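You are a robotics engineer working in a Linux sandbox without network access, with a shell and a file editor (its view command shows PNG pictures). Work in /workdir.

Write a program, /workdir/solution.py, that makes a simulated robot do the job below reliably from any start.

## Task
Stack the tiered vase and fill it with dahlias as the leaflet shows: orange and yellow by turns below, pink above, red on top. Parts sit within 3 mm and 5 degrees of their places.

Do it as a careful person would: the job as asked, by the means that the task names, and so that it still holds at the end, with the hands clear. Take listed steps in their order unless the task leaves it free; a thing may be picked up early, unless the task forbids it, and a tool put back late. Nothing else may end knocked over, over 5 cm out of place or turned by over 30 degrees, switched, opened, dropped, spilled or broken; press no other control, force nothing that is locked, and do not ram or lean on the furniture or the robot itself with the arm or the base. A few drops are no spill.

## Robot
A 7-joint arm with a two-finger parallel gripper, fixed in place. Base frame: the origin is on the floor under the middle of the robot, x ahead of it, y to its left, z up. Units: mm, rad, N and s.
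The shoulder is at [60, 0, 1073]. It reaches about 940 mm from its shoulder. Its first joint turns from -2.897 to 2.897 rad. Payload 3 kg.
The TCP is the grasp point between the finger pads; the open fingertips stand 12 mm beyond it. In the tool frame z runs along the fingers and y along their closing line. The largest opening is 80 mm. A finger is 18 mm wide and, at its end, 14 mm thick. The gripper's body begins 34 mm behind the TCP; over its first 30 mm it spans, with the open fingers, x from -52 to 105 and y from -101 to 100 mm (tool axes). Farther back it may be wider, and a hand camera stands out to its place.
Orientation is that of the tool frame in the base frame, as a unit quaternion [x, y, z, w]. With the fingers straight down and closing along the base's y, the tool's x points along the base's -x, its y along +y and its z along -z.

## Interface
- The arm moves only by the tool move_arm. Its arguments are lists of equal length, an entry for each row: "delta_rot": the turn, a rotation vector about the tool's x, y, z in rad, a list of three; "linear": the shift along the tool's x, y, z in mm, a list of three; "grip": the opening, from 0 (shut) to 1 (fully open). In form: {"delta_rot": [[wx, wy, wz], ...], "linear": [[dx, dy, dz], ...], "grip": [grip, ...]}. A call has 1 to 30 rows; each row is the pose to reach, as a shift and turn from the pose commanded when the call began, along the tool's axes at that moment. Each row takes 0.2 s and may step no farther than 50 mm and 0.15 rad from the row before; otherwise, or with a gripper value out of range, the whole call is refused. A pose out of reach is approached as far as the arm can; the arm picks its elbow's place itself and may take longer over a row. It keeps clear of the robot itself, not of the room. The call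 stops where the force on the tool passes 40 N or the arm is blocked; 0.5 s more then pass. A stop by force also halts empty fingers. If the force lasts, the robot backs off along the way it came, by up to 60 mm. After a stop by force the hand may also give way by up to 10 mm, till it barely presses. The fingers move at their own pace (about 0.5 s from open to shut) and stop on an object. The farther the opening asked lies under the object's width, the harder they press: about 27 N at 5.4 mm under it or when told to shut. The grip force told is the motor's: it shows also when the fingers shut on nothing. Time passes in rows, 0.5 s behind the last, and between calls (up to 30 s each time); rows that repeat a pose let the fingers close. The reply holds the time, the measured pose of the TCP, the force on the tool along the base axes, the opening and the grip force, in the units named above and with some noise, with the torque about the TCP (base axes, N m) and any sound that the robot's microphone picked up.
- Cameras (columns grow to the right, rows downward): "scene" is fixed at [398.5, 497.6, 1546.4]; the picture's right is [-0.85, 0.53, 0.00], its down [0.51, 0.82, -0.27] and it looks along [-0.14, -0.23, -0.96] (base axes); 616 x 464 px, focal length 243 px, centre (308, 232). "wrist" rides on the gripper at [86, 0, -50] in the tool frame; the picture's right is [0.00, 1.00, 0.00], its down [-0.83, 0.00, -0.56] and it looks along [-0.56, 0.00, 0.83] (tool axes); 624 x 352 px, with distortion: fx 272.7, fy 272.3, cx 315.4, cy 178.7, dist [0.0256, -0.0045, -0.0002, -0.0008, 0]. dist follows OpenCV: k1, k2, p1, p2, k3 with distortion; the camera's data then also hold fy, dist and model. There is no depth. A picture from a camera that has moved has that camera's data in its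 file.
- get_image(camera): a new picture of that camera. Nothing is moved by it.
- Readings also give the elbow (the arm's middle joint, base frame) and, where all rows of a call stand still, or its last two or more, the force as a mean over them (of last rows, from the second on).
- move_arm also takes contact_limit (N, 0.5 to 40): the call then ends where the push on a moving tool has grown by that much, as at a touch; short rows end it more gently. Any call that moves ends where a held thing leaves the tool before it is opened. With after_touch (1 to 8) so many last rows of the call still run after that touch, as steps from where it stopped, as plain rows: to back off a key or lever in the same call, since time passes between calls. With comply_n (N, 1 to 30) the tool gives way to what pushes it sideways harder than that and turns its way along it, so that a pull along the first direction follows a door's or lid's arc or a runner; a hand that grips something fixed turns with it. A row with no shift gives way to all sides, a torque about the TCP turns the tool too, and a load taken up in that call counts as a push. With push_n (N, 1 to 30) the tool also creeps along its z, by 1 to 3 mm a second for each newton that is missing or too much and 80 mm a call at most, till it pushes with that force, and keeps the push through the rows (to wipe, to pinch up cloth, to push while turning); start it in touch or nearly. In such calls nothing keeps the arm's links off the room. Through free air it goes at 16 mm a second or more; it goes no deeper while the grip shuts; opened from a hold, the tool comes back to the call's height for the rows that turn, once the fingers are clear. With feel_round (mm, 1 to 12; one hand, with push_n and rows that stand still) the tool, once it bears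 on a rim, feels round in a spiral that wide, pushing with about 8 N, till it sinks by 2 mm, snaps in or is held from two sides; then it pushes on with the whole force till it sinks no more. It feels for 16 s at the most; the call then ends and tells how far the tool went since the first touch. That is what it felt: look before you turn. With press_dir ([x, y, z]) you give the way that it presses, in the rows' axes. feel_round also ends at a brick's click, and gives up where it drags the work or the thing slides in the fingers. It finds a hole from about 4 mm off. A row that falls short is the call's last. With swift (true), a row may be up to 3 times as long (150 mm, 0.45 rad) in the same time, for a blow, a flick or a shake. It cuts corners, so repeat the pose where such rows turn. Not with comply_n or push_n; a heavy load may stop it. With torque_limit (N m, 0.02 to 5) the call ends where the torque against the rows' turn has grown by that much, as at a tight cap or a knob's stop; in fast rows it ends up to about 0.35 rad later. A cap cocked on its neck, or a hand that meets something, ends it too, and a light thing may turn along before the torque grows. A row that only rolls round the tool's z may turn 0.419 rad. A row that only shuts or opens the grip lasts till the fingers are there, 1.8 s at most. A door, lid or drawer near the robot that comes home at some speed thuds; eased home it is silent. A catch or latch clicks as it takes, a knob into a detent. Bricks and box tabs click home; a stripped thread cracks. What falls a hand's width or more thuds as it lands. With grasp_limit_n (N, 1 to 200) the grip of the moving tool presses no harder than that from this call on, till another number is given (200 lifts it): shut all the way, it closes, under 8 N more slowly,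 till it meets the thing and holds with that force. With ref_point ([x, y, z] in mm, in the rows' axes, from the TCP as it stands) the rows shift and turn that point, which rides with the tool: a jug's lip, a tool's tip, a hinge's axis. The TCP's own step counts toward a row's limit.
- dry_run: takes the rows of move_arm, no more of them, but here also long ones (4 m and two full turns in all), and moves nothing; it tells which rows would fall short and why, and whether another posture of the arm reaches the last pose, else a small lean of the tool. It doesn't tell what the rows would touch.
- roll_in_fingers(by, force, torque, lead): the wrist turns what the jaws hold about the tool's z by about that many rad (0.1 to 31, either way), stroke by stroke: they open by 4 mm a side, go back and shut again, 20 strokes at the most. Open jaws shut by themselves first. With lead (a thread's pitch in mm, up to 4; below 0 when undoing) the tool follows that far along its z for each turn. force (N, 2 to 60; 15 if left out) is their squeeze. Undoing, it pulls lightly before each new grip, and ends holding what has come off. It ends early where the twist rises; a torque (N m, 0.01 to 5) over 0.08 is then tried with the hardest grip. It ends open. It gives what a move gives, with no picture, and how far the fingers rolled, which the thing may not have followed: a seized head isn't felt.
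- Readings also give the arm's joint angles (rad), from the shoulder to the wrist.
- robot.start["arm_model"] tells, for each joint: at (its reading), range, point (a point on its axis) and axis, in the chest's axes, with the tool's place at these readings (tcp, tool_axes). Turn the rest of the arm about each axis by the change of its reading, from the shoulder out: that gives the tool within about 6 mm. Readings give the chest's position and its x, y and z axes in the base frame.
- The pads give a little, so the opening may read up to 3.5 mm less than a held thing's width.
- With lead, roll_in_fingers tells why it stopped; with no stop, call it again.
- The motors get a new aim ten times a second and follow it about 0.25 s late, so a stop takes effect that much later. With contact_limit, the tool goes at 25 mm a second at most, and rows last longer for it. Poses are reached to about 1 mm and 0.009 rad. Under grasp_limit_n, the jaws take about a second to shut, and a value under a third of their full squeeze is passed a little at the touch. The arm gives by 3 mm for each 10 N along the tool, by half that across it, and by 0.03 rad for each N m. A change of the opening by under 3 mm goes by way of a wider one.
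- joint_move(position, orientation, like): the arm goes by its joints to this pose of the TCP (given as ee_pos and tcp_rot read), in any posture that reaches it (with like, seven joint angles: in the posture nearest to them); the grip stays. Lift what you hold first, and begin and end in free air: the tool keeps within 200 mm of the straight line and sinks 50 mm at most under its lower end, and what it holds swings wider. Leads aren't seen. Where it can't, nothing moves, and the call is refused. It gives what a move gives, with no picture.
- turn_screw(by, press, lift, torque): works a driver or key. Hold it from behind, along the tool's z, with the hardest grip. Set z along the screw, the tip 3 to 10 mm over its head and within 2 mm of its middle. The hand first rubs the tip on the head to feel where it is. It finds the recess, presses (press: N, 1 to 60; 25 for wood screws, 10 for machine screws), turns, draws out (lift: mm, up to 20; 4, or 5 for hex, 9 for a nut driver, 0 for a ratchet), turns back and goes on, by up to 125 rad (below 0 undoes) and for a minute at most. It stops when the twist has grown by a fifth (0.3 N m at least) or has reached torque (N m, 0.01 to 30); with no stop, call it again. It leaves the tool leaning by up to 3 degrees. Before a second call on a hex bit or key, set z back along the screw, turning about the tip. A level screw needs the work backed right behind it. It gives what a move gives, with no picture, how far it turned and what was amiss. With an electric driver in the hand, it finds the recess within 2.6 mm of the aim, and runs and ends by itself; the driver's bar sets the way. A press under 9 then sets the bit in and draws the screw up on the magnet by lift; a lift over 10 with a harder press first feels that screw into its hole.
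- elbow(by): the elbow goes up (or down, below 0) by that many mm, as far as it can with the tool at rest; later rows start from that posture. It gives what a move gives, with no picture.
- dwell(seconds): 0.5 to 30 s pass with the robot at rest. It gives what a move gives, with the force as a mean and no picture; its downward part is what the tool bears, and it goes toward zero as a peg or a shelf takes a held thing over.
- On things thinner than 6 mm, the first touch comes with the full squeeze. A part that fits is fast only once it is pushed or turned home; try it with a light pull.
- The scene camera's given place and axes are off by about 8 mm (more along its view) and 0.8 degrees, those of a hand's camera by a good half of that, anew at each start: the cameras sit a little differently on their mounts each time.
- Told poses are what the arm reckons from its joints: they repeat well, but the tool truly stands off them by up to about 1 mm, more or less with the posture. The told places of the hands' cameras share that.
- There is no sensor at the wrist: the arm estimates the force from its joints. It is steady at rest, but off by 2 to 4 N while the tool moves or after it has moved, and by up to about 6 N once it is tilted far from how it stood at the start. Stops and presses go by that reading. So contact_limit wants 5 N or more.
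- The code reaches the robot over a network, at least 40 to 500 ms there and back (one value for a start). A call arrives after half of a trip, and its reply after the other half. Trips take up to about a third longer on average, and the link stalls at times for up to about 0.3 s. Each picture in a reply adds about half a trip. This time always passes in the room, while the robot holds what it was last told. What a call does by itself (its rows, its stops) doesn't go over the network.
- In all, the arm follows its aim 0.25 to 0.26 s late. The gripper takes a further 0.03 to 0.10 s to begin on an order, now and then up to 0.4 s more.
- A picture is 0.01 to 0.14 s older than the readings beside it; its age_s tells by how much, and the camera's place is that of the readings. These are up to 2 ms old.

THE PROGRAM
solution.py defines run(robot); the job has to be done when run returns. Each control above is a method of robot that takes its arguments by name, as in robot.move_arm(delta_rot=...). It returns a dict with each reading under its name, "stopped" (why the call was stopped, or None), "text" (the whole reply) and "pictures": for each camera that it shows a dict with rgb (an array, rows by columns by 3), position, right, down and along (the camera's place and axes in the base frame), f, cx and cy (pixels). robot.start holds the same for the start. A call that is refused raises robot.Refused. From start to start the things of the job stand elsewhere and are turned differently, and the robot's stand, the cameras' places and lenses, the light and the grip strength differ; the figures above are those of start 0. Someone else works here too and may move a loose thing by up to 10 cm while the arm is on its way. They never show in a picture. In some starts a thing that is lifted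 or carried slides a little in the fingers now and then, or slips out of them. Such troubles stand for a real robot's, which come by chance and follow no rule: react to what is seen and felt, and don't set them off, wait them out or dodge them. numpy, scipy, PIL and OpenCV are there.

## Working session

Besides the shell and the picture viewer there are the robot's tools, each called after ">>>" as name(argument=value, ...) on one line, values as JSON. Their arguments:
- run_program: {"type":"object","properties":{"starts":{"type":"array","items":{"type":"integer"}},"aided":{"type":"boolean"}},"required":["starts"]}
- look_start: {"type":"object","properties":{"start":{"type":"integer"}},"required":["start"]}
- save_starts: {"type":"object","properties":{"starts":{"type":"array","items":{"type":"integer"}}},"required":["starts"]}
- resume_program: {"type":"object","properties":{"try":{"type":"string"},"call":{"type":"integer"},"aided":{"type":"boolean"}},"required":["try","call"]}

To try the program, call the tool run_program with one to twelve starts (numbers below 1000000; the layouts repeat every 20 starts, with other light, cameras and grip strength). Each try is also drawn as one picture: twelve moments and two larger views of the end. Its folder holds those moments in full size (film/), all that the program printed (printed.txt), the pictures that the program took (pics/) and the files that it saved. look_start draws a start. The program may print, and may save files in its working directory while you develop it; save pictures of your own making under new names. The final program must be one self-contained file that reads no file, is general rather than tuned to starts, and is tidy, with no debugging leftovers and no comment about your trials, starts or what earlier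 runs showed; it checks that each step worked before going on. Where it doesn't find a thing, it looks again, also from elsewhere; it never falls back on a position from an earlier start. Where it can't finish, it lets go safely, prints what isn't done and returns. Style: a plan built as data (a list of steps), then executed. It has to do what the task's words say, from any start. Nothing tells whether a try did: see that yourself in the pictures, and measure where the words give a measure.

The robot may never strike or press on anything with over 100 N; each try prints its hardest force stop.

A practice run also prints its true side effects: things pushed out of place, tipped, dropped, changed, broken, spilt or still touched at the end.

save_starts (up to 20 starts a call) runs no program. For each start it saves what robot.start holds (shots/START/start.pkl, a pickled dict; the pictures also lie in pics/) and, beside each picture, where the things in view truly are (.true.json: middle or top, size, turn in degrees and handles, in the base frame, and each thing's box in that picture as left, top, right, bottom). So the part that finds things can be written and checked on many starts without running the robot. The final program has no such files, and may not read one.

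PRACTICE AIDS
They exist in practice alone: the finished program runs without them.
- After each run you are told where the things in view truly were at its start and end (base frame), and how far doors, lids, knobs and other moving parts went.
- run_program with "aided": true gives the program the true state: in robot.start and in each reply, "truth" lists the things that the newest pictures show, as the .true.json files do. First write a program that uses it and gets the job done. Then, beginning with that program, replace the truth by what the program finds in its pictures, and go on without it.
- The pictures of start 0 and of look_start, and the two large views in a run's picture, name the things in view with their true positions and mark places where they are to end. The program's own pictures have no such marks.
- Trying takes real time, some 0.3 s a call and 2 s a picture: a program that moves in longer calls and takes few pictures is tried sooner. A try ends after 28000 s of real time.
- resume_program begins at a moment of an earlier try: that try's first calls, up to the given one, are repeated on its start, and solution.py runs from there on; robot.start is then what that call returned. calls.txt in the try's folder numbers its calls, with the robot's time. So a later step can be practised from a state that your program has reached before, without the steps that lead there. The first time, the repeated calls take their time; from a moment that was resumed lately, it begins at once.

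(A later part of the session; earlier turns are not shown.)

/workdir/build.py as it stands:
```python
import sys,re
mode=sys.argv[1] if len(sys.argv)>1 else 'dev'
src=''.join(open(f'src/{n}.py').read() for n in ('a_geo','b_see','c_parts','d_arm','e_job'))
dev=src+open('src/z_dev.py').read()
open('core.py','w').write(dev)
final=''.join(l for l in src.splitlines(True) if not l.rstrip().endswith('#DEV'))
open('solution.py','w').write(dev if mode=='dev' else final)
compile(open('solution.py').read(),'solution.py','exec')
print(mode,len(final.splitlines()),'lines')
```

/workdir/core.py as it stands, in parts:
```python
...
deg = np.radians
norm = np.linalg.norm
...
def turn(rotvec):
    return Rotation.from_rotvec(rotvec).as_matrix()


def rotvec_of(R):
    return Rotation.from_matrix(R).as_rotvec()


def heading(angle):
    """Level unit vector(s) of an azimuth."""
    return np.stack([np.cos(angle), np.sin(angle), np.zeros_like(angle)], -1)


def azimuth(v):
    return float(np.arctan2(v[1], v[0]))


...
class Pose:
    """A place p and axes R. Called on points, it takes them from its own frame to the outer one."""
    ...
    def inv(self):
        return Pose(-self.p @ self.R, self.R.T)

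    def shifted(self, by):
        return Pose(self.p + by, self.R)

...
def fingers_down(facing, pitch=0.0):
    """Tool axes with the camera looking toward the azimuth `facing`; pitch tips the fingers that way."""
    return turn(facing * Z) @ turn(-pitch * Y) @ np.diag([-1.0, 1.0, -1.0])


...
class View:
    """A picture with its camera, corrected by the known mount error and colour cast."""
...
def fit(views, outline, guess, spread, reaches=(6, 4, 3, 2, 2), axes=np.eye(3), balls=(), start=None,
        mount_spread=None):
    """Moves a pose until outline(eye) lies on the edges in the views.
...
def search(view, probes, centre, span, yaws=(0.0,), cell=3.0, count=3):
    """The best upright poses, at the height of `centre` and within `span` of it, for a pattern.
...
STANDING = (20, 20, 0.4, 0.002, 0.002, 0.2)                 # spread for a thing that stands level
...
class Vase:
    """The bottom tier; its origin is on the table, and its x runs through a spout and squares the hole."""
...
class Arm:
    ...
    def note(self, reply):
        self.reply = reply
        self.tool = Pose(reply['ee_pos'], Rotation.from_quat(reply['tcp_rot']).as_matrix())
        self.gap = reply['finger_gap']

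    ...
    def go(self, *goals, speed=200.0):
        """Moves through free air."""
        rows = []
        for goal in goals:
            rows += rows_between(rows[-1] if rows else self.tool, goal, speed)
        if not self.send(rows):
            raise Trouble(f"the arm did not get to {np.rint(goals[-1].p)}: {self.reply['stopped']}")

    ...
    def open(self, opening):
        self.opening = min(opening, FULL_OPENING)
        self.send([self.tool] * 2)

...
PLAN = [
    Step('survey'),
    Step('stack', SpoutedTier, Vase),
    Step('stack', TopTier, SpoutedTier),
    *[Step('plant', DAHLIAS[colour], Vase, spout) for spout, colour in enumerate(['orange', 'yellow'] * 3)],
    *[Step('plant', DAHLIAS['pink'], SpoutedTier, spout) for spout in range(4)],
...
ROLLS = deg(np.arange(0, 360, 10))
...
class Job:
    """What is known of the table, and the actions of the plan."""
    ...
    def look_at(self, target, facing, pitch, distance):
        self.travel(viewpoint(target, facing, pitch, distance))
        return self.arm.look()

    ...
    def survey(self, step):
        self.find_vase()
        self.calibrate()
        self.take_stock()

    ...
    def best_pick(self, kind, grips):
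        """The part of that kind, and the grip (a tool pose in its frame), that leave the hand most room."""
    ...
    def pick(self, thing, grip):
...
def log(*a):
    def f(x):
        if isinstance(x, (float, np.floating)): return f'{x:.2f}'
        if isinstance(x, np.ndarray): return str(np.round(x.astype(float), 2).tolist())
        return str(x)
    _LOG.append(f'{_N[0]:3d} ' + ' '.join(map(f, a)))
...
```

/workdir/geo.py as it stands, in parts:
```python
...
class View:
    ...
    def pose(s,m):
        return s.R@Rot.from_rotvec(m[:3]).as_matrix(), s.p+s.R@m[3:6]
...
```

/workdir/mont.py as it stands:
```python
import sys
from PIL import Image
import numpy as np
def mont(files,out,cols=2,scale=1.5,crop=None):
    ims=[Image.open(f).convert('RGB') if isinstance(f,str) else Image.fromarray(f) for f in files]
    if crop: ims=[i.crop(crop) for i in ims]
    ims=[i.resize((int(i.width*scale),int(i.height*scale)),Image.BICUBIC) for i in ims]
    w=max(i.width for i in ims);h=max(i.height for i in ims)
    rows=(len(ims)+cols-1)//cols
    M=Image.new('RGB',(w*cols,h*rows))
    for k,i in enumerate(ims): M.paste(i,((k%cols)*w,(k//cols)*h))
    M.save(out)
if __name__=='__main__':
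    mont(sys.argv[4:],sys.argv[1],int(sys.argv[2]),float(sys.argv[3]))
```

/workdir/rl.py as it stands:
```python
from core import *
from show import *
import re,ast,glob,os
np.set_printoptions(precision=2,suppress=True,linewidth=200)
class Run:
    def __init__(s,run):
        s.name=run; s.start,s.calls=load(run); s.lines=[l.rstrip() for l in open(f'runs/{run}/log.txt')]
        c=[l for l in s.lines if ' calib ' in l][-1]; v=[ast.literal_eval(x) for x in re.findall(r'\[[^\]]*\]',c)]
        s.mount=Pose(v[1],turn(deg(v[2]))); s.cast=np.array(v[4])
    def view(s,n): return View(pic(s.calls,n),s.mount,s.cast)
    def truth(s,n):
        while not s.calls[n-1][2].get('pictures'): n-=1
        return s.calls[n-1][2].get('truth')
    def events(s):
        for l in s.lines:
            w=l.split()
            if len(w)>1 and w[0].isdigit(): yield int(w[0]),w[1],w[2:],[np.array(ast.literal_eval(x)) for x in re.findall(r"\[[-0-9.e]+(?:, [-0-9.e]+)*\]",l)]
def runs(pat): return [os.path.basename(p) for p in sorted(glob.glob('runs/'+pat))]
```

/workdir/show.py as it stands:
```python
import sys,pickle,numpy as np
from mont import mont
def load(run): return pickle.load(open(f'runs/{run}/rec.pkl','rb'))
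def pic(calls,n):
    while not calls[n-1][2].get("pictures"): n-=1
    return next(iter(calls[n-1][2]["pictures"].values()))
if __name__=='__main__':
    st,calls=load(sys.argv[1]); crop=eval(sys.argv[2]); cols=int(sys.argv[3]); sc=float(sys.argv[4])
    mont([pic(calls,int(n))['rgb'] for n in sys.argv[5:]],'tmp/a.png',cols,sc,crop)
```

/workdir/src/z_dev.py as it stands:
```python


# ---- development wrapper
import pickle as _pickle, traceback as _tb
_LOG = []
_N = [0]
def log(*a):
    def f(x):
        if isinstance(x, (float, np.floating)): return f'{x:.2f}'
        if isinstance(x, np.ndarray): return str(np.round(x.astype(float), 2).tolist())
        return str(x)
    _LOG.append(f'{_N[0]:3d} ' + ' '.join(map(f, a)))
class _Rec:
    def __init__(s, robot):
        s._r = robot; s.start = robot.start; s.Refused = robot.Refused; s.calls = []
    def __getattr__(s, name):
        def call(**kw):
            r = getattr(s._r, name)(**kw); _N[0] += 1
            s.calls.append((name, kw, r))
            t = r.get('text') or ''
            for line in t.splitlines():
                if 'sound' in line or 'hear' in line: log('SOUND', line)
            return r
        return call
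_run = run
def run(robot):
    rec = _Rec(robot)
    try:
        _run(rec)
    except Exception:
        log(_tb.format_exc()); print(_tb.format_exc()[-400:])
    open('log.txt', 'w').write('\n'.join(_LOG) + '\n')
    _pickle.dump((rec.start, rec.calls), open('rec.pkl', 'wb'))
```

```bash
cd /workdir; cat runs/012_start1310/log.txt | cut -c1-200 | tail; grep -v "head\|same\|^ *[0-9]*        " runs/012_start463/log.txt | grep -B6 -A12 TROUBLE | cut -c1-170; cat > t14.py <<'E'
from rl import *
for run in runs(sys.argv[1]):
    try: r=Run(run)
    except IndexError: continue
    L=[]; print(run,end=': ')
    for n,what,w,a in list(r.events())+[(0,'pick',0,0)]:
        if what=='pick':
            if len(L)>1: print(np.ptp(L,axis=0).max().round(1),end=' ')
            L=[]
        if what=='held': L.append(a[1])
    print()
E
python t14.py '012*'; python - <<'E'
from show import *
st,calls=load('012_start1310')
print([(i+1,k['camera']) for i,(n,k,r) in enumerate(calls) if n=='get_image'])
E
```

```text
 13 SHORT [15.3, 124.0, 1088.3] [153.35, -256.52, 1087.83] [2.433, -1.524, -0.168, 2.95, -0.276, 1.847, -0.688]
 13 TROUBLE the arm did not get to [ 227. -458. 1088.]: None
 26 SHORT [15.0, 125.1, 1087.5] [153.31, -256.5, 1087.74] [2.45, -1.529, -0.175, 2.953, -0.286, 1.847, -0.672]
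 26 TROUBLE the arm did not get to [ 227. -458. 1088.]: None
207 plant pink dahlia spouted tier 1 [15.07, 12.23, 12.37, 9.45, 9.0, 6.71]
207 pick pink dahlia [383.78, 408.85, 868.65] roll 43.38
210   seen [383.71, 408.35, 868.92] [-0.08, -0.5, 0.27]
213   seen [383.98, 408.36, 868.85] [0.27, 0.01, -0.07]
215   grip 39.40 [-0.61, -0.21, 0.26] [-0.4, 1.8, 1.1]
216 STOP stopped in row 6: the held thing left the tool; the commanded pose is now the measured one [384.2, 408.7, 914.0] [0.4, 1.2, 0.6] 20.70
216 TROUBLE the arm did not get to [384. 408. 914.]: stopped in row 6: the held thing left the tool; the commanded pose is now the measured one
222 revase 0.85 [-0.22, -0.04, 0.13]
226 stock 2 43.07 [('pin', [859.0, -84.0, 869.0]), ('red', [820.0, -35.0, 868.0]), ('pin', [278.0, 404.0, 868.0]), ('pin', [396.0, 412.0, 869.0])]
226 plant pink dahlia spouted tier 1 [15.07, 12.24, 12.37, 9.45, 9.0, 6.71]
226 pick pink dahlia [277.91, 404.46, 867.76] roll 33.31
228   seen [278.47, 404.37, 868.92] [0.56, -0.1, 1.16]
231   seen [278.63, 404.1, 868.85] [0.16, -0.27, -0.07]
233   grip 39.40 [-0.06, 0.18, 0.15] [-1.4, 1.3, 2.3]
235   held 0.91 [-0.22, -0.18, -0.5] tip [-5.08, 0.47, 97.38] turn [-0.38, -2.84, -0.0] 39.40 1
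237   held 0.99 [-0.46, -0.03, -0.24] tip [-5.23, 0.73, 97.64] turn [-0.45, -2.79, 0.0] 39.40 2
237   vase 0.92 [0.02, -0.24, -0.06] -0.02
237   tier 0.81 [0.34, -0.25, 0.11] -0.31
237   miss [-4.63, 1.22, 15.82]
012_start100: 0.4 0.2 0.2 0.7 0.4 0.5 0.4 0.1 0.3 0.6 0.2 0.2 0.2 
012_start1068: 0.1 1.2 0.1 1.0 1.2 3.3 0.1 0.9 0.2 0.2 0.7 1.2 0.1 
012_start1189: 0.1 0.9 0.1 1.7 0.5 0.3 0.5 0.9 0.2 0.2 0.4 0.3 0.2 
012_start1431: 0.5 1.1 0.3 1.4 1.2 0.2 1.2 1.6 0.2 0.3 0.3 0.7 0.4 
012_start221: 0.2 1.2 0.2 1.8 1.2 0.3 0.2 1.0 0.2 3.4 0.5 1.4 0.4 
012_start342: 0.2 1.3 0.1 0.8 0.9 0.5 0.4 0.7 0.1 0.6 0.2 0.5 0.5 
012_start463: 0.2 1.4 0.1 4.7 0.9 0.6 0.2 0.5 0.2 0.5 3.2 0.5 0.1 
012_start584: 0.3 1.2 0.3 0.6 0.7 0.7 0.2 0.7 0.2 0.1 0.6 1.1 0.9 
012_start705: 0.1 0.2 0.7 1.0 1.0 0.4 0.2 0.3 0.2 0.3 0.3 0.3 0.2 
012_start826: 0.2 1.0 0.3 0.4 0.2 0.3 0.1 0.4 0.3 0.2 0.3 0.4 0.2 
012_start947: 0.2 0.1 0.1 0.4 0.7 0.4 0.1 0.2 0.1 0.4 0.3 0.1 0.3 
[(1, 'scene'), (3, 'wrist'), (5, 'wrist'), (7, 'wrist'), (9, 'wrist'), (12, 'wrist'), (14, 'scene'), (16, 'wrist'), (18, 'wrist'), (20, 'wrist'), (22, 'wrist'), (25, 'wrist')]
```

```bash
cd /workdir; python show.py 012_start1310 None 2 1 1 3 5 7; python - <<'E'
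from rl import *
import core
st,calls=load('012_start1310')
for n in (3,5,7):
    v=View(pic(calls,n)); c=np.array([285,531,760.])
    print(n,v.tool.p,[(round(s,2),p.p.round(),round(np.degrees(azimuth(p.R[:,0]))),round(fit([v],Vase.outline,p,STANDING).quality,2)) for s,p in search(v,Vase.probes,c,350,Vase.yaws)])
E
grep -h "stock" runs/012_start1431/log.txt | cut -c1-500;  grep -A1 "head orange" runs/012_start1431/log.txt | head -30
```

```text
3 [ 249.12  476.82 1088.02] [(1.5, array([288., 534., 760.]), 8, 0.34), (0.74, array([297., 507., 760.]), 28, 0.2), (0.67, array([267., 516., 760.]), 48, 0.16)]
5 [ 519.75  167.53 1086.85] [(0.35, array([450., 474., 760.]), 0, 0.08), (0.33, array([288., 537., 760.]), 52, 0.75), (0.31, array([414., 498., 760.]), 40, 0.1)]
7 [ 265.29  442.49 1087.75] [(1.45, array([288., 534., 760.]), 8, 0.37), (0.74, array([294., 507., 760.]), 32, 0.17), (0.69, array([264., 519., 760.]), 56, 0.21)]
 28 stock 6 49.59 [('yel', [1054.0, 133.0, 868.0]), ('yel', [206.0, 416.0, 868.0]), ('yel', [256.0, 492.0, 867.0]), ('pin', [267.0, 382.0, 867.0]), ('ora', [312.0, 454.0, 867.0]), ('top', [672.0, -3.0, 769.0]), ('yel', [755.0, -124.0, 869.0]), ('red', [822.0, -61.0, 867.0]), ('pin', [702.0, -78.0, 867.0]), ('pin', [859.0, -110.0, 868.0]), ('ora', [767.0, -14.0, 869.0]), ('spo', [388.0, 326.0, 769.0]), ('pin', [365.0, 416.0, 868.0])]
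167 stock 2 49.59 [('pin', [858.0, -111.0, 869.0]), ('pin', [701.0, -79.0, 868.0]), ('red', [821.0, -60.0, 868.0]), ('yel', [754.0, -124.0, 868.0]), ('ora', [801.0, -171.0, 869.0]), ('pin', [266.0, 381.0, 867.0]), ('pin', [367.0, 415.0, 868.0])]
  7     head orange 0.99 [311.67, 447.53, 869.0]
  7          1.00 [312.06, 448.83, 866.73]
  7     head orange 0.57 [-10.83, 717.53, 869.0]
  7          0.62 [-13.6, 718.72, 869.22]
--
 17     head orange 1.00 [766.43, -14.95, 869.0]
 17          1.00 [766.55, -15.61, 867.49]
--
 19     head orange 1.00 [311.4, 451.72, 869.0]
 19          1.00 [310.52, 452.77, 868.3]
--
 21     head orange 1.00 [765.04, -15.05, 869.0]
 21          1.00 [765.21, -15.65, 866.96]
--
 24     head orange 1.00 [311.24, 452.45, 869.0]
 24          1.00 [312.17, 453.57, 867.38]
--
 26     head orange 1.00 [766.7, -13.76, 869.0]
 26          1.00 [767.24, -14.43, 868.79]
--
 71     head orange 1.00 [312.17, 451.07, 869.0]
 71          1.00 [312.35, 452.15, 868.91]
--
 74     head orange 1.00 [314.85, 452.15, 869.0]
 74          1.00 [312.27, 451.98, 868.88]
--
116     head orange 1.00 [764.74, -14.43, 869.0]
116          1.00 [766.17, -14.74, 869.01]
--
119     head orange 1.00 [763.67, -14.74, 869.0]
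```

View /workdir/tmp/a.png

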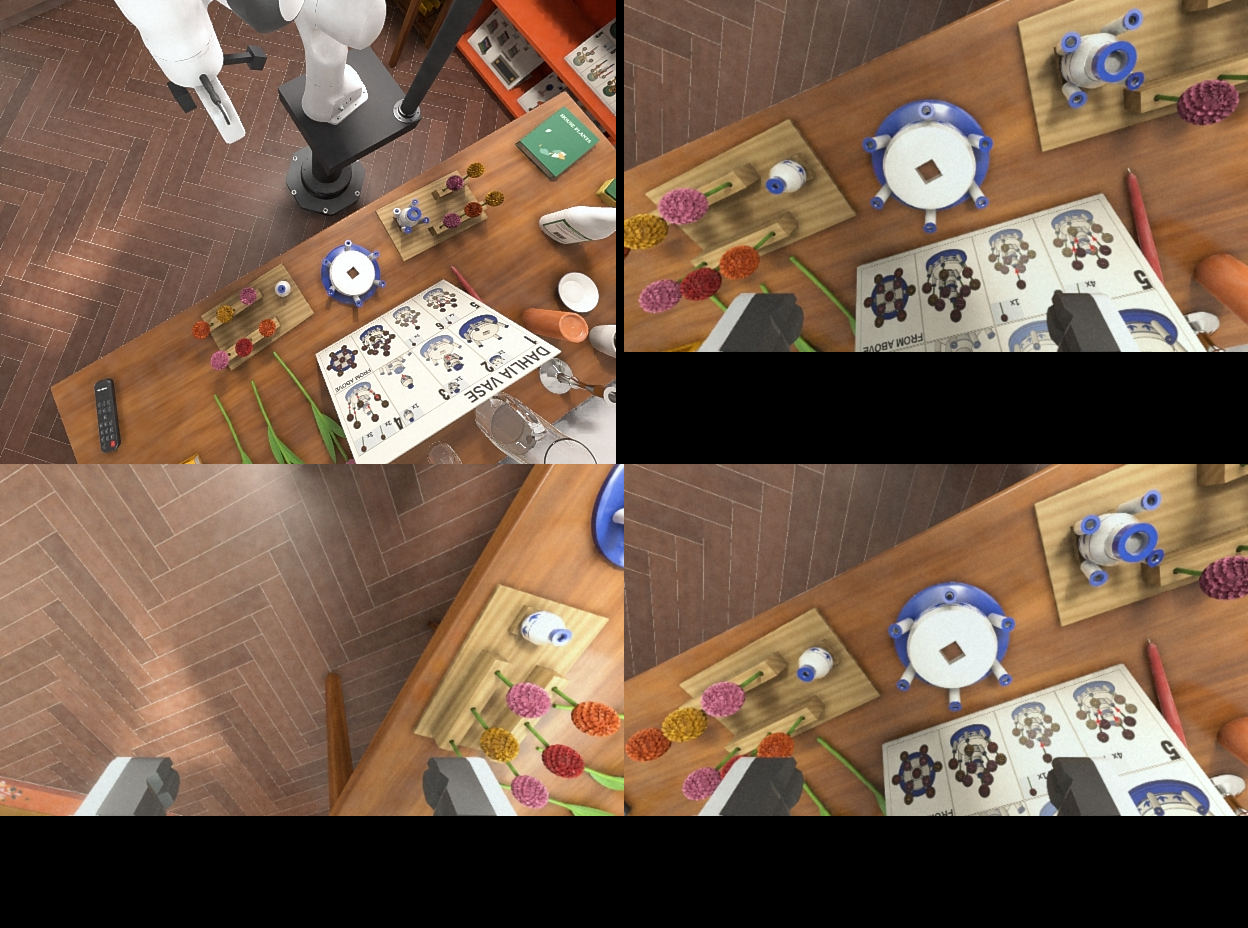

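```bash
cd /workdir; python - <<'E'
from rl import *
from mont import mont
a=load('012_start463')[1]; b=load('012_start1431')[1]
r=Run('012_start463')
print([l[:150] for l in r.lines if ('pick pink' in l or 'seen' in l or 'held' in l or 'grip' in l) and 262<int(l.split()[0])<285])
n=[e[0] for e in r.events() if e[1]=='pick'][-2]
mont([pic(a,213)['rgb'],pic(a,220)['rgb'],pic(a,n+3)['rgb'],pic(b,17)['rgb'],pic(b,21)['rgb'],pic(b,26)['rgb']],'tmp/a.png',2,1,None)
E
```

```text
['269 pick pink dahlia [859.14, -84.5, 868.79] roll 121.04', '272   seen [858.82, -84.16, 868.95] [-0.33, 0.34, 0.17]', '275   seen [858.9, -84.27, 868.95] [0.08, -0.1, -0.0]', '277   grip 39.80 [-0.39, -0.56, 0.25] [-0.5, -1.1, 1.2]', '279   held 0.95 [-0.53, -0.07, 0.08] tip [-25.84, -5.13, 94.62] turn [3.32, 0.87, 0.0] 39.80 1', '282   held 0.94 [-0.62, -0.04, 0.18] tip [-26.12, -4.86, 94.68] turn [3.17, 0.76, -0.0] 39.80 2', '284   held 0.92 [-0.76, -0.07, 0.36] tip [-26.33, -4.84, 94.85] turn [3.14, 0.72, 0.0] 39.80 3']
```

View /workdir/tmp/a.png

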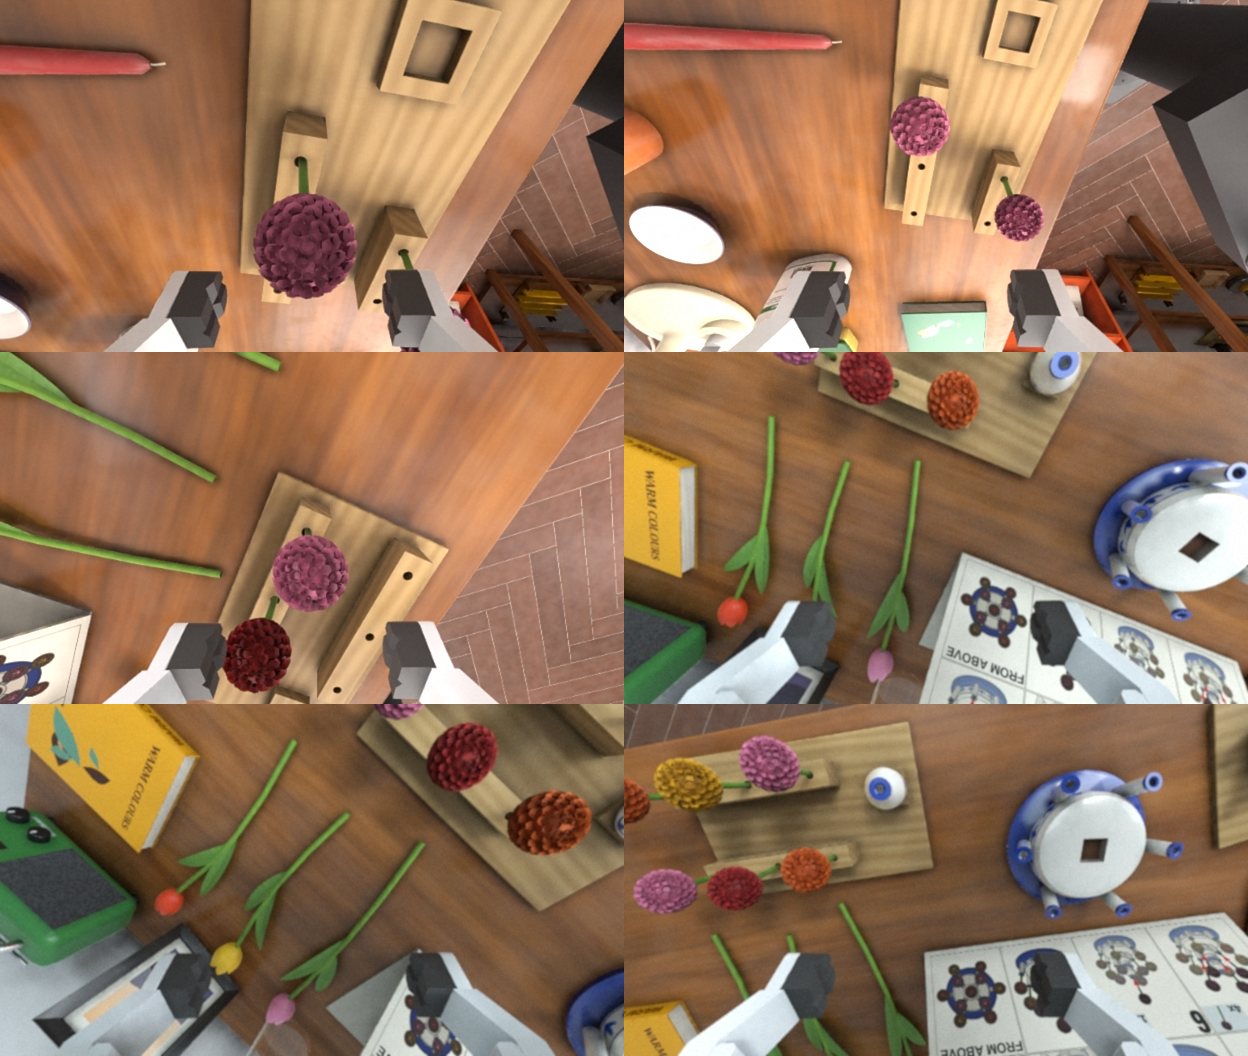

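```bash
cd /workdir
python - <<'E'
s=open('build.py').read()
s=s.replace("dev=src+open('src/z_dev.py').read()","dev=src+(open(sys.argv[2]).read() if mode=='exp' else '')+open('src/z_dev.py').read()")
s=s.replace("open('core.py','w').write(dev)","open('core.py','w').write(src+open('src/z_dev.py').read())").replace("dev if mode=='dev' else final","final if mode=='final' else dev")
open('build.py','w').write(s)
E
cat > x_drop.py <<'E'

def run(robot):
    job = Job(robot); arm = job.arm
    for step in PLAN[:3]:
        getattr(job, step.action)(step)
    rng = np.random.default_rng(int(abs(job.vase.p[0] * 100)))
    right = np.cross(job.back, Z)
    def scene():
        return robot.get_image(camera='scene')['truth']
    for step in PLAN[3:]:
        try:
            merit, thing, grip = job.best_pick(step.kind, [Pose(R=fingers_down(roll, -pitch)) for roll in ROLLS for pitch in (0, deg(8))])
            job.pick(thing, grip)
            side = np.sign((thing.pose.p - job.vase.p) @ right)
            mode = rng.integers(3)
            h = [925, 1010, 925][mode]
            lean = [0, 0, 15][mode]
            arm.go(arm.tool.shifted((1010 - arm.tool.p[2]) * Z))
            R = turn(-deg(lean) * right) @ arm.tool.R
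            lane = np.r_[(job.vase.p + job.back * -45)[:2], 1010]
            a = rng.uniform(190, 330)
            p0 = lane + side * (a + 40) * right; p1 = lane + side * (a - 70) * right
            arm.go(Pose(p0, R)); arm.go(Pose(p0 + (h - 1010) * Z, R), speed=80)
            rows = [Pose(p0 + (h - 1010) * Z + (p1 - p0) * t, R) for t in np.linspace(0, 1, 5)[1:]]
            steps = [arm.tool.inv() @ row for row in rows]
            arm.note(robot.move_arm(delta_rot=[rotvec_of(s.R).tolist() for s in steps], linear=[s.p.tolist() for s in steps], grip=[0, 0, .7, .7]))
            arm.opening = 56; job.held = None
            arm.go(arm.tool.shifted((1030 - arm.tool.p[2]) * Z))
            robot.dwell(seconds=3)
            log('drop', step.kind.colour, mode, side, a)
            scene()
            job.look_at(np.r_[p1[:2], 780], azimuth(job.back), deg(-15), 330)
            job.look_at(np.r_[p1[:2], 780] + side * 40 * right, azimuth(job.back) + side * 0.5, deg(-5), 280)
        except Trouble as t:
            log('TROUBLE', t); job.held = None; arm.open(60); arm.go(arm.tool.shifted(100 * Z))
E
python build.py exp x_drop.py
```

```text
exp 1006 lines
```

>>> run_program(starts=[0,1,2,16], aided=true)

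```text
start 0: the program ran to its end; ended at 438 s after 241 calls; force stops 0; side effects: dahlia on the floor; picture: runs/013_start0/film.png
truly, at the start (base frame, mm): tiered vase middle [283.0, 561.0, 793.0], turned -9.0 degrees; spouted tier middle [58.0, 517.0, 811.0], turned 5.0 degrees; top tier middle [462.0, 465.0, 798.0], turned 5.0 degrees; orange dahlia middle [531.0, 534.0, 829.0], turned 5.0 degrees; yellow dahlia middle [-139.0, 470.0, 829.0], turned 5.0 degrees; orange dahlia middle [-82.0, 566.0, 829.0], turned 5.0 degrees; yellow dahlia middle [606.0, 454.0, 829.0], turned 5.0 degrees; orange dahlia middle [672.0, 460.0, 829.0], turned 5.0 degrees; yellow dahlia middle [-148.0, 560.0, 829.0], turned 5.0 degrees; pink dahlia middle [-16.0, 572.0, 829.0], turned 5.0 degrees; pink dahlia middle [-72.0, 480.0, 829.0], turned 5.0 degrees; pink dahlia middle [662.0, 546.0, 829.0], turned 5.0 degrees; pink dahlia middle [539.0, 444.0, 829.0], turned 5.0 degrees; red dahlia middle [598.0, 544.0, 829.0], turned 5.0 degrees
truly, at the end (base frame, mm): tiered vase middle [283.0, 561.0, 793.0], turned -9.0 degrees; spouted tier middle [283.0, 561.0, 842.0], turned -98.0 degrees; top tier middle [283.0, 561.0, 903.0], turned 97.0 degrees; orange dahlia middle [394.0, 618.0, 773.0], turned 13.0 degrees; orange dahlia middle [152.0, 677.0, 773.0], turned -50.0 degrees; yellow dahlia middle [505.0, 776.0, 780.0], turned 16.0 degrees; orange dahlia middle [366.0, 635.0, 778.0], turned 108.0 degrees; yellow dahlia middle [140.0, 552.0, 780.0], turned -1.0 degrees; pink dahlia middle [244.0, 675.0, 780.0], turned 104.0 degrees; pink dahlia middle [155.0, 581.0, 797.0], turned -127.0 degrees; pink dahlia middle [662.0, 546.0, 829.0], turned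 5.0 degrees; pink dahlia middle [466.0, 661.0, 814.0], turned -60.0 degrees; red dahlia middle [598.0, 544.0, 829.0], turned 5.0 degrees; short dahlia rack middle [560.0, 494.0, 781.0], turned 5.0 degrees; yellow tulip middle [664.0, 807.0, 782.0], turned 92.0 degrees; pink tulip middle [553.0, 792.0, 781.0], turned 97.0 degrees
.py", line 1064, in run
    log('TROUBLE', t); job.held = None; arm.open(60); arm.go(arm.tool.shifted(100 * Z))
                                                      ~~~~~~^^^^^^^^^^^^^^^^^^^^^^^^^^^
  File "solution.py", line 617, in go
    raise Trouble(f"the arm did not get to {np.rint(goals[-1].p)}: {self.reply['stopped']}")
<run_path>.Trouble: the arm did not get to [ 646.  543. 1081.]: None

start 1: the program ran to its end; ended at 389 s after 241 calls; force stops 0; side effects: dahlia on the floor; dahlia on the floor; dahlia on the floor; picture: runs/013_start1/film.png
truly, at the start (base frame, mm): tiered vase middle [582.0, 155.0, 793.0], turned -49.0 degrees; spouted tier middle [360.0, 307.0, 811.0], turned -55.0 degrees; top tier middle [678.0, 1.0, 798.0], turned -46.0 degrees; orange dahlia middle [775.0, -8.0, 829.0], turned -46.0 degrees; yellow dahlia middle [221.0, 454.0, 829.0], turned -55.0 degrees; orange dahlia middle [333.0, 453.0, 829.0], turned -55.0 degrees; yellow dahlia middle [760.0, -118.0, 829.0], turned -46.0 degrees; orange dahlia middle [807.0, -165.0, 829.0], turned -46.0 degrees; yellow dahlia middle [294.0, 507.0, 829.0], turned -55.0 degrees; pink dahlia middle [371.0, 399.0, 829.0], turned -55.0 degrees; pink dahlia middle [263.0, 401.0, 829.0], turned -55.0 degrees; pink dahlia middle [867.0, -103.0, 829.0], turned -46.0 degrees; pink dahlia middle [710.0, -71.0, 829.0], turned -46.0 degrees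; red dahlia middle [825.0, -54.0, 829.0], turned -46.0 degrees; leaflet middle [739.0, 356.0, 893.0], turned -43.0 degrees; long dahlia rack middle [327.0, 388.0, 781.0], turned -55.0 degrees
truly, at the end (base frame, mm): tiered vase middle [582.0, 155.0, 793.0], turned -49.0 degrees; spouted tier middle [582.0, 155.0, 842.0], turned -139.0 degrees; top tier middle [582.0, 155.0, 903.0], turned 46.0 degrees; orange dahlia middle [869.0, 45.0, 780.0], turned -80.0 degrees; yellow dahlia middle [110.0, -346.0, 13.0], turned -168.0 degrees; orange dahlia middle [553.0, -147.0, 13.0], turned -145.0 degrees; yellow dahlia middle [937.0, 183.0, 780.0], turned 119.0 degrees; orange dahlia middle [735.0, 169.0, 786.0], turned -21.0 degrees; pink dahlia middle [461.0, 132.0, 780.0], turned 27.0 degrees; pink dahlia middle [410.0, 152.0, 780.0], turned -137.0 degrees; pink dahlia middle [867.0, -103.0, 829.0], turned -46.0 degrees; pink dahlia middle [249.0, -38.0, 42.0], turned 117.0 degrees; red dahlia middle [825.0, -54.0, 829.0], turned -46.0 degrees; short dahlia rack middle [762.0, -56.0, 781.0], turned -46.0 degrees; remote control middle [1096.0, -360.0, 769.0], turned -60.0 degrees; yellow tulip middle [1041.0, 101.0, 782.0], turned 47.0 degrees
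.py", line 1064, in run
    log('TROUBLE', t); job.held = None; arm.open(60); arm.go(arm.tool.shifted(100 * Z))
                                                      ~~~~~~^^^^^^^^^^^^^^^^^^^^^^^^^^^
  File "solution.py", line 617, in go
    raise Trouble(f"the arm did not get to {np.rint(goals[-1].p)}: {self.reply['stopped']}")
<run_path>.Trouble: the arm did not get to [ 853.  -94. 1081.]: None

start 2: the program ran to its end; ended at 354 s after 241 calls; force stops 0; side effects: dahlia on the floor; dahlia on the floor; dahlia on the floor; picture: runs/013_start2/film.png
truly, at the start (base frame, mm): tiered vase middle [303.0, 583.0, 793.0], turned -1.0 degrees; spouted tier middle [102.0, 512.0, 811.0], turned -5.0 degrees; top tier middle [476.0, 473.0, 798.0], turned -3.0 degrees; orange dahlia middle [552.0, 532.0, 829.0], turned -3.0 degrees; yellow dahlia middle [-101.0, 502.0, 829.0], turned -5.0 degrees; orange dahlia middle [-27.0, 586.0, 829.0], turned -5.0 degrees; yellow dahlia middle [617.0, 442.0, 829.0], turned -3.0 degrees; orange dahlia middle [683.0, 440.0, 829.0], turned -3.0 degrees; yellow dahlia middle [-93.0, 592.0, 829.0], turned -5.0 degrees; pink dahlia middle [39.0, 580.0, 829.0], turned -5.0 degrees; pink dahlia middle [-33.0, 500.0, 829.0], turned -5.0 degrees; pink dahlia middle [684.0, 526.0, 829.0], turned -3.0 degrees; pink dahlia middle [548.0, 442.0, 829.0], turned -3.0 degrees; red dahlia middle [621.0, 533.0, 829.0], turned -3.0 degrees
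truly, at the end (base frame, mm): tiered vase middle [303.0, 583.0, 793.0], turned -1.0 degrees; spouted tier middle [303.0, 583.0, 842.0], turned -92.0 degrees; top tier middle [303.0, 583.0, 903.0], turned 96.0 degrees; yellow dahlia middle [1334.0, 61.0, 20.0], turned 170.0 degrees; orange dahlia middle [290.0, 441.0, 780.0], turned 6.0 degrees; yellow dahlia middle [375.0, 653.0, 780.0], turned -100.0 degrees; orange dahlia middle [457.0, 699.0, 780.0], turned -76.0 degrees; yellow dahlia middle [1262.0, -208.0, 20.0], turned 162.0 degrees; pink dahlia middle [185.0, 584.0, 814.0], turned 81.0 degrees; pink dahlia middle [684.0, 526.0, 829.0], turned -3.0 degrees; pink dahlia middle [429.0, 412.0, 771.0], turned 15.0 degrees; red dahlia middle [622.0, 535.0, 829.0], turned -2.0 degrees; short dahlia rack middle [576.0, 488.0, 781.0], turned -3.0 degrees; yellow tulip middle [665.0, 807.0, 782.0], turned 92.0 degrees
.py", line 1064, in run
    log('TROUBLE', t); job.held = None; arm.open(60); arm.go(arm.tool.shifted(100 * Z))
                                                      ~~~~~~^^^^^^^^^^^^^^^^^^^^^^^^^^^
  File "solution.py", line 617, in go
    raise Trouble(f"the arm did not get to {np.rint(goals[-1].p)}: {self.reply['stopped']}")
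<run_path>.Trouble: the arm did not get to [ 661.  524. 1081.]: None

start 16: the program ran to its end; ended at 391 s after 241 calls; force stops 0; side effects: dahlia on the floor; dahlia on the floor; dahlia on the floor; picture: runs/013_start16/film.png
truly, at the start (base frame, mm): tiered vase middle [544.0, -273.0, 793.0], turned -68.0 degrees; spouted tier middle [513.0, -37.0, 811.0], turned -89.0 degrees; top tier middle [485.0, -455.0, 798.0], turned -94.0 degrees; orange dahlia middle [541.0, -533.0, 829.0], turned -94.0 degrees; yellow dahlia middle [482.0, 163.0, 829.0], turned -89.0 degrees; orange dahlia middle [573.0, 98.0, 829.0], turned -89.0 degrees; yellow dahlia middle [450.0, -595.0, 829.0], turned -94.0 degrees; orange dahlia middle [446.0, -661.0, 829.0], turned -94.0 degrees; yellow dahlia middle [572.0, 164.0, 829.0], turned -89.0 degrees; pink dahlia middle [574.0, 32.0, 829.0], turned -89.0 degrees; pink dahlia middle [486.0, 95.0, 829.0], turned -89.0 degrees; pink dahlia middle [532.0, -665.0, 829.0], turned -94.0 degrees; pink dahlia middle [452.0, -527.0, 829.0], turned -94.0 degrees; red dahlia middle [541.0, -601.0, 829.0], turned -94.0 degrees
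truly, at the end (base frame, mm): tiered vase middle [544.0, -273.0, 793.0], turned -68.0 degrees; spouted tier middle [544.0, -273.0, 842.0], turned -158.0 degrees; top tier middle [543.0, -273.0, 903.0], turned -1.0 degrees; orange dahlia middle [207.0, -144.0, 54.0], turned -130.0 degrees; yellow dahlia middle [645.0, -205.0, 780.0], turned -19.0 degrees; orange dahlia middle [469.0, -248.0, 798.0], turned 167.0 degrees; yellow dahlia middle [595.0, -361.0, 780.0], turned 110.0 degrees; orange dahlia middle [464.0, -555.0, 805.0], turned 78.0 degrees; pink dahlia middle [410.0, -216.0, 773.0], turned 180.0 degrees; pink dahlia middle [784.0, 81.0, 780.0], turned 21.0 degrees; pink dahlia middle [527.0, -665.0, 829.0], turned -95.0 degrees; pink dahlia middle [69.0, -414.0, 13.0], turned -21.0 degrees; red dahlia middle [537.0, -600.0, 829.0], turned -95.0 degrees; short dahlia rack middle [495.0, -554.0, 781.0], turned -95.0 degrees; yellow tulip middle [807.0, -664.0, 782.0], turned 2.0 degrees; remote control middle [520.0, -1030.0, 769.0], turned -105.0 degrees
truly, parts that move: spray bottle trigger turns from 0 (shut) to 20 (open) degrees: -0 at the start, -0 to -0 on the way, -0 at the end
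.py", line 1064, in run
    log('TROUBLE', t); job.held = None; arm.open(60); arm.go(arm.tool.shifted(100 * Z))
                                                      ~~~~~~^^^^^^^^^^^^^^^^^^^^^^^^^^^
  File "solution.py", line 617, in go
    raise Trouble(f"the arm did not get to {np.rint(goals[-1].p)}: {self.reply['stopped']}")
<run_path>.Trouble: the arm did not get to [ 528. -648. 1081.]: None
```

```bash
cd /workdir; cat > t15.py <<'E'
from rl import *
from mont import mont
import pickle
out=[]; ims=[]
for run in runs(sys.argv[1]):
    r=Run(run); known=[]
    a=[float(l.split()[3]) for l in r.lines if ' stock ' in l][0]
    T0=r.truth(15); vase=np.array([t['centre'] for t in r.truth(9) if t['name']=='tiered vase'][0])
    back=heading(deg(45*round(a/45))); right=np.cross(back,Z)
    for n,what,w,arr in r.events():
        if what=='drop':
            T={}
            for k in (n+1,n+3,n+4,n+5,n+6):
                if k<=len(r.calls) and r.calls[k-1][2].get('truth'):
                    for t in r.calls[k-1][2]['truth']:
                        if t['name']==w[0]+' dahlia' and t['tilt']>12 and not any(norm(np.array(t['centre'])-c)<12 for c in known): T[tuple(t['centre'])]=t
            s=''
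            for t in list(T.values())[:1]:
                known.append(np.array(t['centre'])); d=t['centre']-vase
                s=f"right {d@right:5.0f} back {d@back:5.0f} z {t['centre'][2]:4.0f} tilt {t['tilt']} top {t['foot_top_z']}"
            out.append((w[1],f"{run[4:]:8s} {n} {w[0]:7s} from {float(w[2])*(float(w[3])-30):5.0f} -> {s}"))
    ims.append(pic(r.calls,[i+1 for i,c in enumerate(r.calls) if c[1].get('camera')=='scene'][-1])['rgb'])
for m,s in sorted(out,key=lambda o:o[0]): print(m,s)
mont(ims,'tmp/a.png',2,1,None)
E
python t15.py '013*'
```

```text
0 start0   90 yellow  from  -188 -> right  -153 back   -18 z  780 tilt 90 top [754.0, 805.0]
0 start0   152 orange  from   283 -> right   123 back    49 z  780 tilt 91 top [751.0, 810.0]
0 start0   212 pink    from  -226 -> right   -39 back   114 z  780 tilt 90 top [755.0, 804.0]
0 start0   232 pink    from  -180 -> right  -128 back    20 z  797 tilt 117 top [748.0, 846.0]
0 start1   70 orange  from   292 -> right   281 back   125 z  780 tilt 90 top [755.0, 804.0]
0 start1   171 yellow  from   251 -> right   231 back   271 z  780 tilt 90 top [755.0, 805.0]
0 start1   191 pink    from   247 -> right   -98 back  -373 z   42 tilt 123 top [-14.0, 98.0]
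0 start16  70 orange  from   191 -> right  -116 back  -341 z   58 tilt 165 top [-4.0, 121.0]
0 start16  91 yellow  from  -227 -> right   375 back    14 z   13 tilt 80 top [-22.0, 48.0]
0 start16  111 orange  from  -237 -> right  -104 back  -350 z   59 tilt 180 top [0.0, 118.0]
0 start16  172 yellow  from   282 -> right    88 back    51 z  780 tilt 90 top [751.0, 808.0]
0 start16  192 pink    from   267 -> right   141 back  -475 z   13 tilt 80 top [-22.0, 48.0]
0 start16  212 pink    from  -205 -> right   -57 back  -134 z  773 tilt 79 top [737.0, 808.0]
0 start2   110 orange  from   288 -> right  -173 back  -197 z   20 tilt 90 top [-9.0, 48.0]
0 start2   152 orange  from   291 -> right   152 back   114 z  780 tilt 90 top [752.0, 808.0]
0 start2   172 yellow  from   225 -> right    72 back    70 z  780 tilt 90 top [755.0, 804.0]
0 start2   192 pink    from   231 -> right   126 back  -171 z  771 tilt 76 top [733.0, 809.0]
0 start2   232 pink    from  -177 -> right  -118 back     1 z  814 tilt 150 top [750.0, 878.0]
1 start0   131 yellow  from  -289 -> right  -111 back  -162 z   13 tilt 80 top [-22.0, 48.0]
1 start1   111 orange  from  -242 -> right   193 back  -234 z   13 tilt 80 top [-22.0, 48.0]
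1 start1   131 yellow  from  -176 -> right    21 back  -688 z   13 tilt 80 top [-26.0, 52.0]
1 start1   151 orange  from   179 -> right    98 back   118 z  786 tilt 98 top [753.0, 819.0]
1 start1   212 pink    from  -199 -> right  -126 back  -119 z  773 tilt 80 top [738.0, 808.0]
1 start1   232 pink    from  -233 -> right   -69 back  -102 z  780 tilt 90 top [751.0, 808.0]
1 start2   70 orange  from  -241 -> right   -13 back  -142 z  780 tilt 90 top [751.0, 808.0]
1 start2   90 yellow  from  -269 -> right   959 back  -791 z   20 tilt 90 top [-5.0, 44.0]
2 start0   70 orange  from  -219 -> right  -131 back   115 z  773 tilt 80 top [738.0, 808.0]
2 start0   110 orange  from   239 -> right   118 back    58 z  773 tilt 80 top [734.0, 812.0]
2 start0   172 yellow  from   205 -> right   222 back   215 z  780 tilt 90 top [755.0, 804.0]
2 start0   192 pink    from   162 -> right   183 back   100 z  814 tilt 150 top [750.0, 878.0]
2 start1   91 yellow  from  -270 -> right  -186 back   115 z  780 tilt 90 top [755.0, 804.0]
2 start16  131 yellow  from  -273 -> right  -236 back    24 z  822 tilt 150 top [757.0, 887.0]
2 start16  152 orange  from   275 -> right   -43 back   -78 z  797 tilt 117 top [748.0, 846.0]
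2 start16  232 pink    from  -242 -> right  -354 back   240 z  780 tilt 90 top [755.0, 804.0]
2 start2   131 yellow  from  -258 -> right  1031 back  -522 z   20 tilt 90 top [-5.0, 44.0]
2 start2   212 pink    from  -291 -> right  -355 back   303 z  780 tilt 90 top [751.0, 808.0]
```

View /workdir/tmp/a.png

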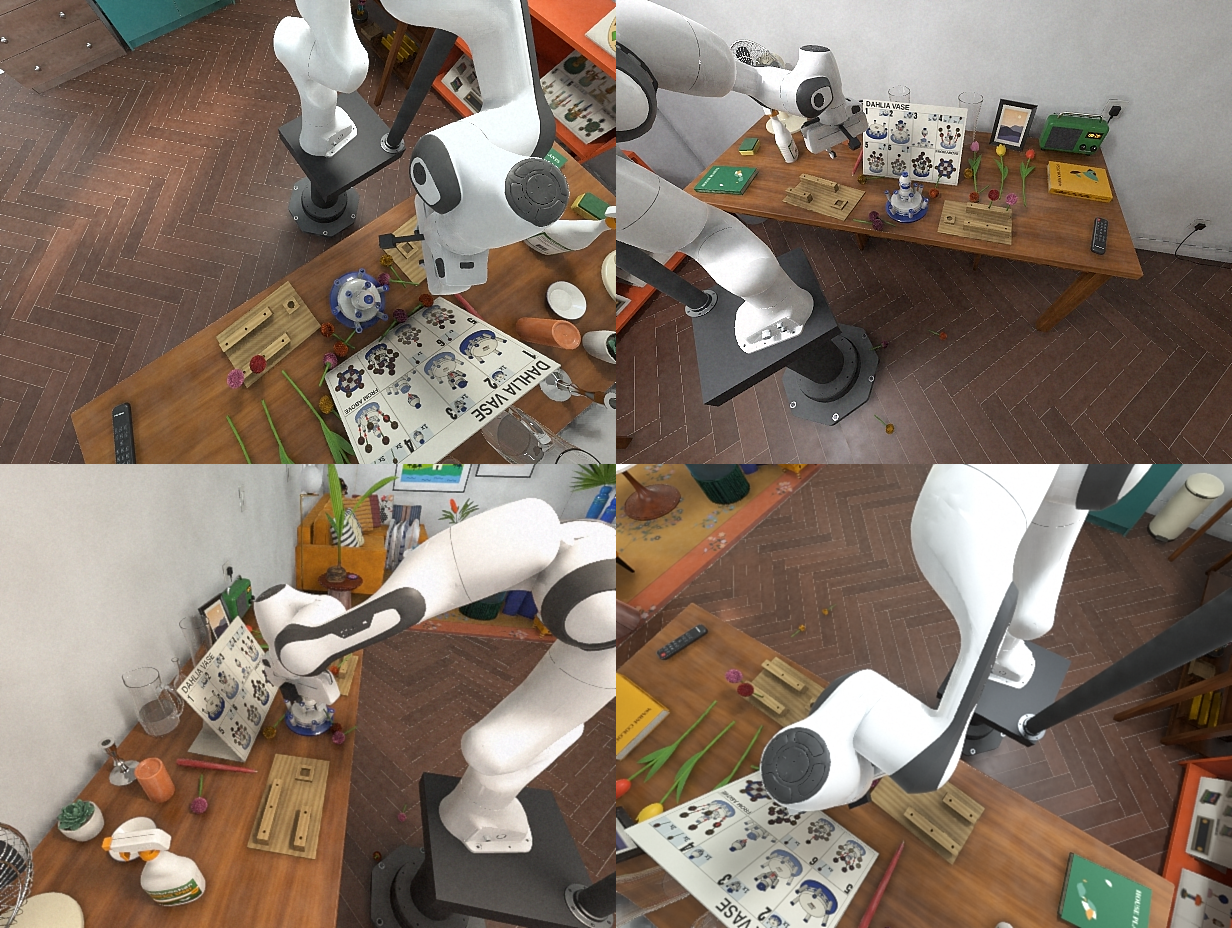

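```bash
cd /workdir
python - <<'E'
from rl import *
for run in runs('01[12]*'):
    try: r=Run(run)
    except IndexError: continue
    L=[]
    for n,what,w,a in list(r.events())+[(0,'pick',['x'],0)]:
        if what=='pick':
            if len(L)>1 and np.ptp([l[2] for l in L],axis=0).max()>2.2:
                print(run,name)
                for l in L: print('    ',l[0],l[1],l[2],l[3],l[4])
            L=[]; name=w[0]
        if what=='held': L.append((n,a[0],a[1],w[0],w[-2]))
E
```

```text
011_start6017 yellow
     164 [-0.81 -0.1   0.01] [-3.   -3.99 97.91] 0.97 38.90
     166 [-0.86 -0.08 -1.3 ] [-1.65 -0.86 96.7 ] 0.93 38.90
     168 [-1.06 -0.08 -1.13] [-1.52 -0.84 96.86] 0.96 38.90
012_start1068 yellow
     130 [-0.57 -0.03  0.11] [-2.19 -3.83 98.03] 0.88 39.20
     132 [-0.65 -0.21 -3.23] [-2.23 -0.7  94.76] 0.90 38.90
     134 [-0.84 -0.29 -3.13] [-2.15 -0.55 94.86] 0.87 38.90
012_start221 pink
     219 [ 0.34  0.22 -0.84] [-0.59 -5.52 96.98] 0.76 38.90
     221 [0.28 0.16 0.51] [-1.34 -2.24 98.47] 0.98 38.90
     223 [0.18 0.07 0.72] [-1.42 -2.08 98.69] 0.97 38.90
012_start463 yellow
     87 [-0.02 -0.12 -0.  ] [-3.93 -2.92 97.88] 0.97 39.40
     90 [-0.02  0.29 -4.72] [-2.47 -0.5  93.25] 0.85 39.00
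     92 [-0.07 -0.04 -4.78] [-2.28 -0.48 93.19] 0.86 39.00
012_start463 pink
     256 [ 0.3   0.1  -0.36] [-4.12 10.35 97.  ] 0.97 40.20
     259 [0.32 0.04 0.09] [-4.26  7.22 97.72] 0.84 40.20
     261 [0.21 0.01 0.18] [-4.12  7.15 97.82] 0.90 40.20
```

```bash
cd /workdir
cat > x_drop2.py <<'E'

def run(robot):
    job = Job(robot); arm = job.arm
    job.survey(None)
    rng = np.random.default_rng(int(abs(job.vase.p[0] * 100)))
    right = np.cross(job.back, Z)
    for rows in ([[0, 0, 50]], [[0, 0, 50], [-900, 0, 0]]):
        robot.dry_run(delta_rot=[[0, 0, 0]] * len(rows), linear=rows, grip=[1] * len(rows))
    robot.dry_run(delta_rot=[[0, 0, 0], [0, 2.0, 0]], linear=[[0, 0, 0]] * 2, grip=[1] * 2)
    for step in PLAN[1:3]:
        kind = step.kind
        rolls = ROLLS[::9] if kind is SpoutedTier else ROLLS
        merit, thing, grip = job.best_pick(kind, [Pose(kind.grip_height * Z, fingers_down(roll)) for roll in rolls])
        job.pick(thing, grip)
        arm.go(arm.tool.shifted((840 + kind.grip_height - arm.tool.p[2]) * Z))
        a = rng.uniform(0.3, 1.0)
        p0 = arm.tool.p; p1 = p0 + a * np.r_[(job.vase.p - p0)[:2], 0]
        rows = [Pose(p0 + (p1 - p0) * t, arm.tool.R) for t in np.linspace(0, 1, 7)[1:]]
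        steps = [arm.tool.inv() @ row for row in rows]
        arm.note(robot.move_arm(delta_rot=[rotvec_of(s.R).tolist() for s in steps], linear=[s.p.tolist() for s in steps], grip=[0, 0, 0, 0, .8, .8]))
        arm.opening = 64; job.held = None
        arm.go(arm.tool.shifted((1030 - arm.tool.p[2]) * Z))
        robot.dwell(seconds=3)
        log('drop', kind.name, a)
        robot.get_image(camera='scene')
        job.look_at(np.r_[p1[:2], 780], azimuth(job.back), deg(-15), 350)
        job.look_at(np.r_[p1[:2], 780], azimuth(job.back) + 0.7, deg(-5), 280)
        job.look_at(np.r_[p1[:2], 780], azimuth(job.back) - 0.7, deg(-5), 280)
E
python build.py exp x_drop2.py
```

```text
exp 1006 lines
```

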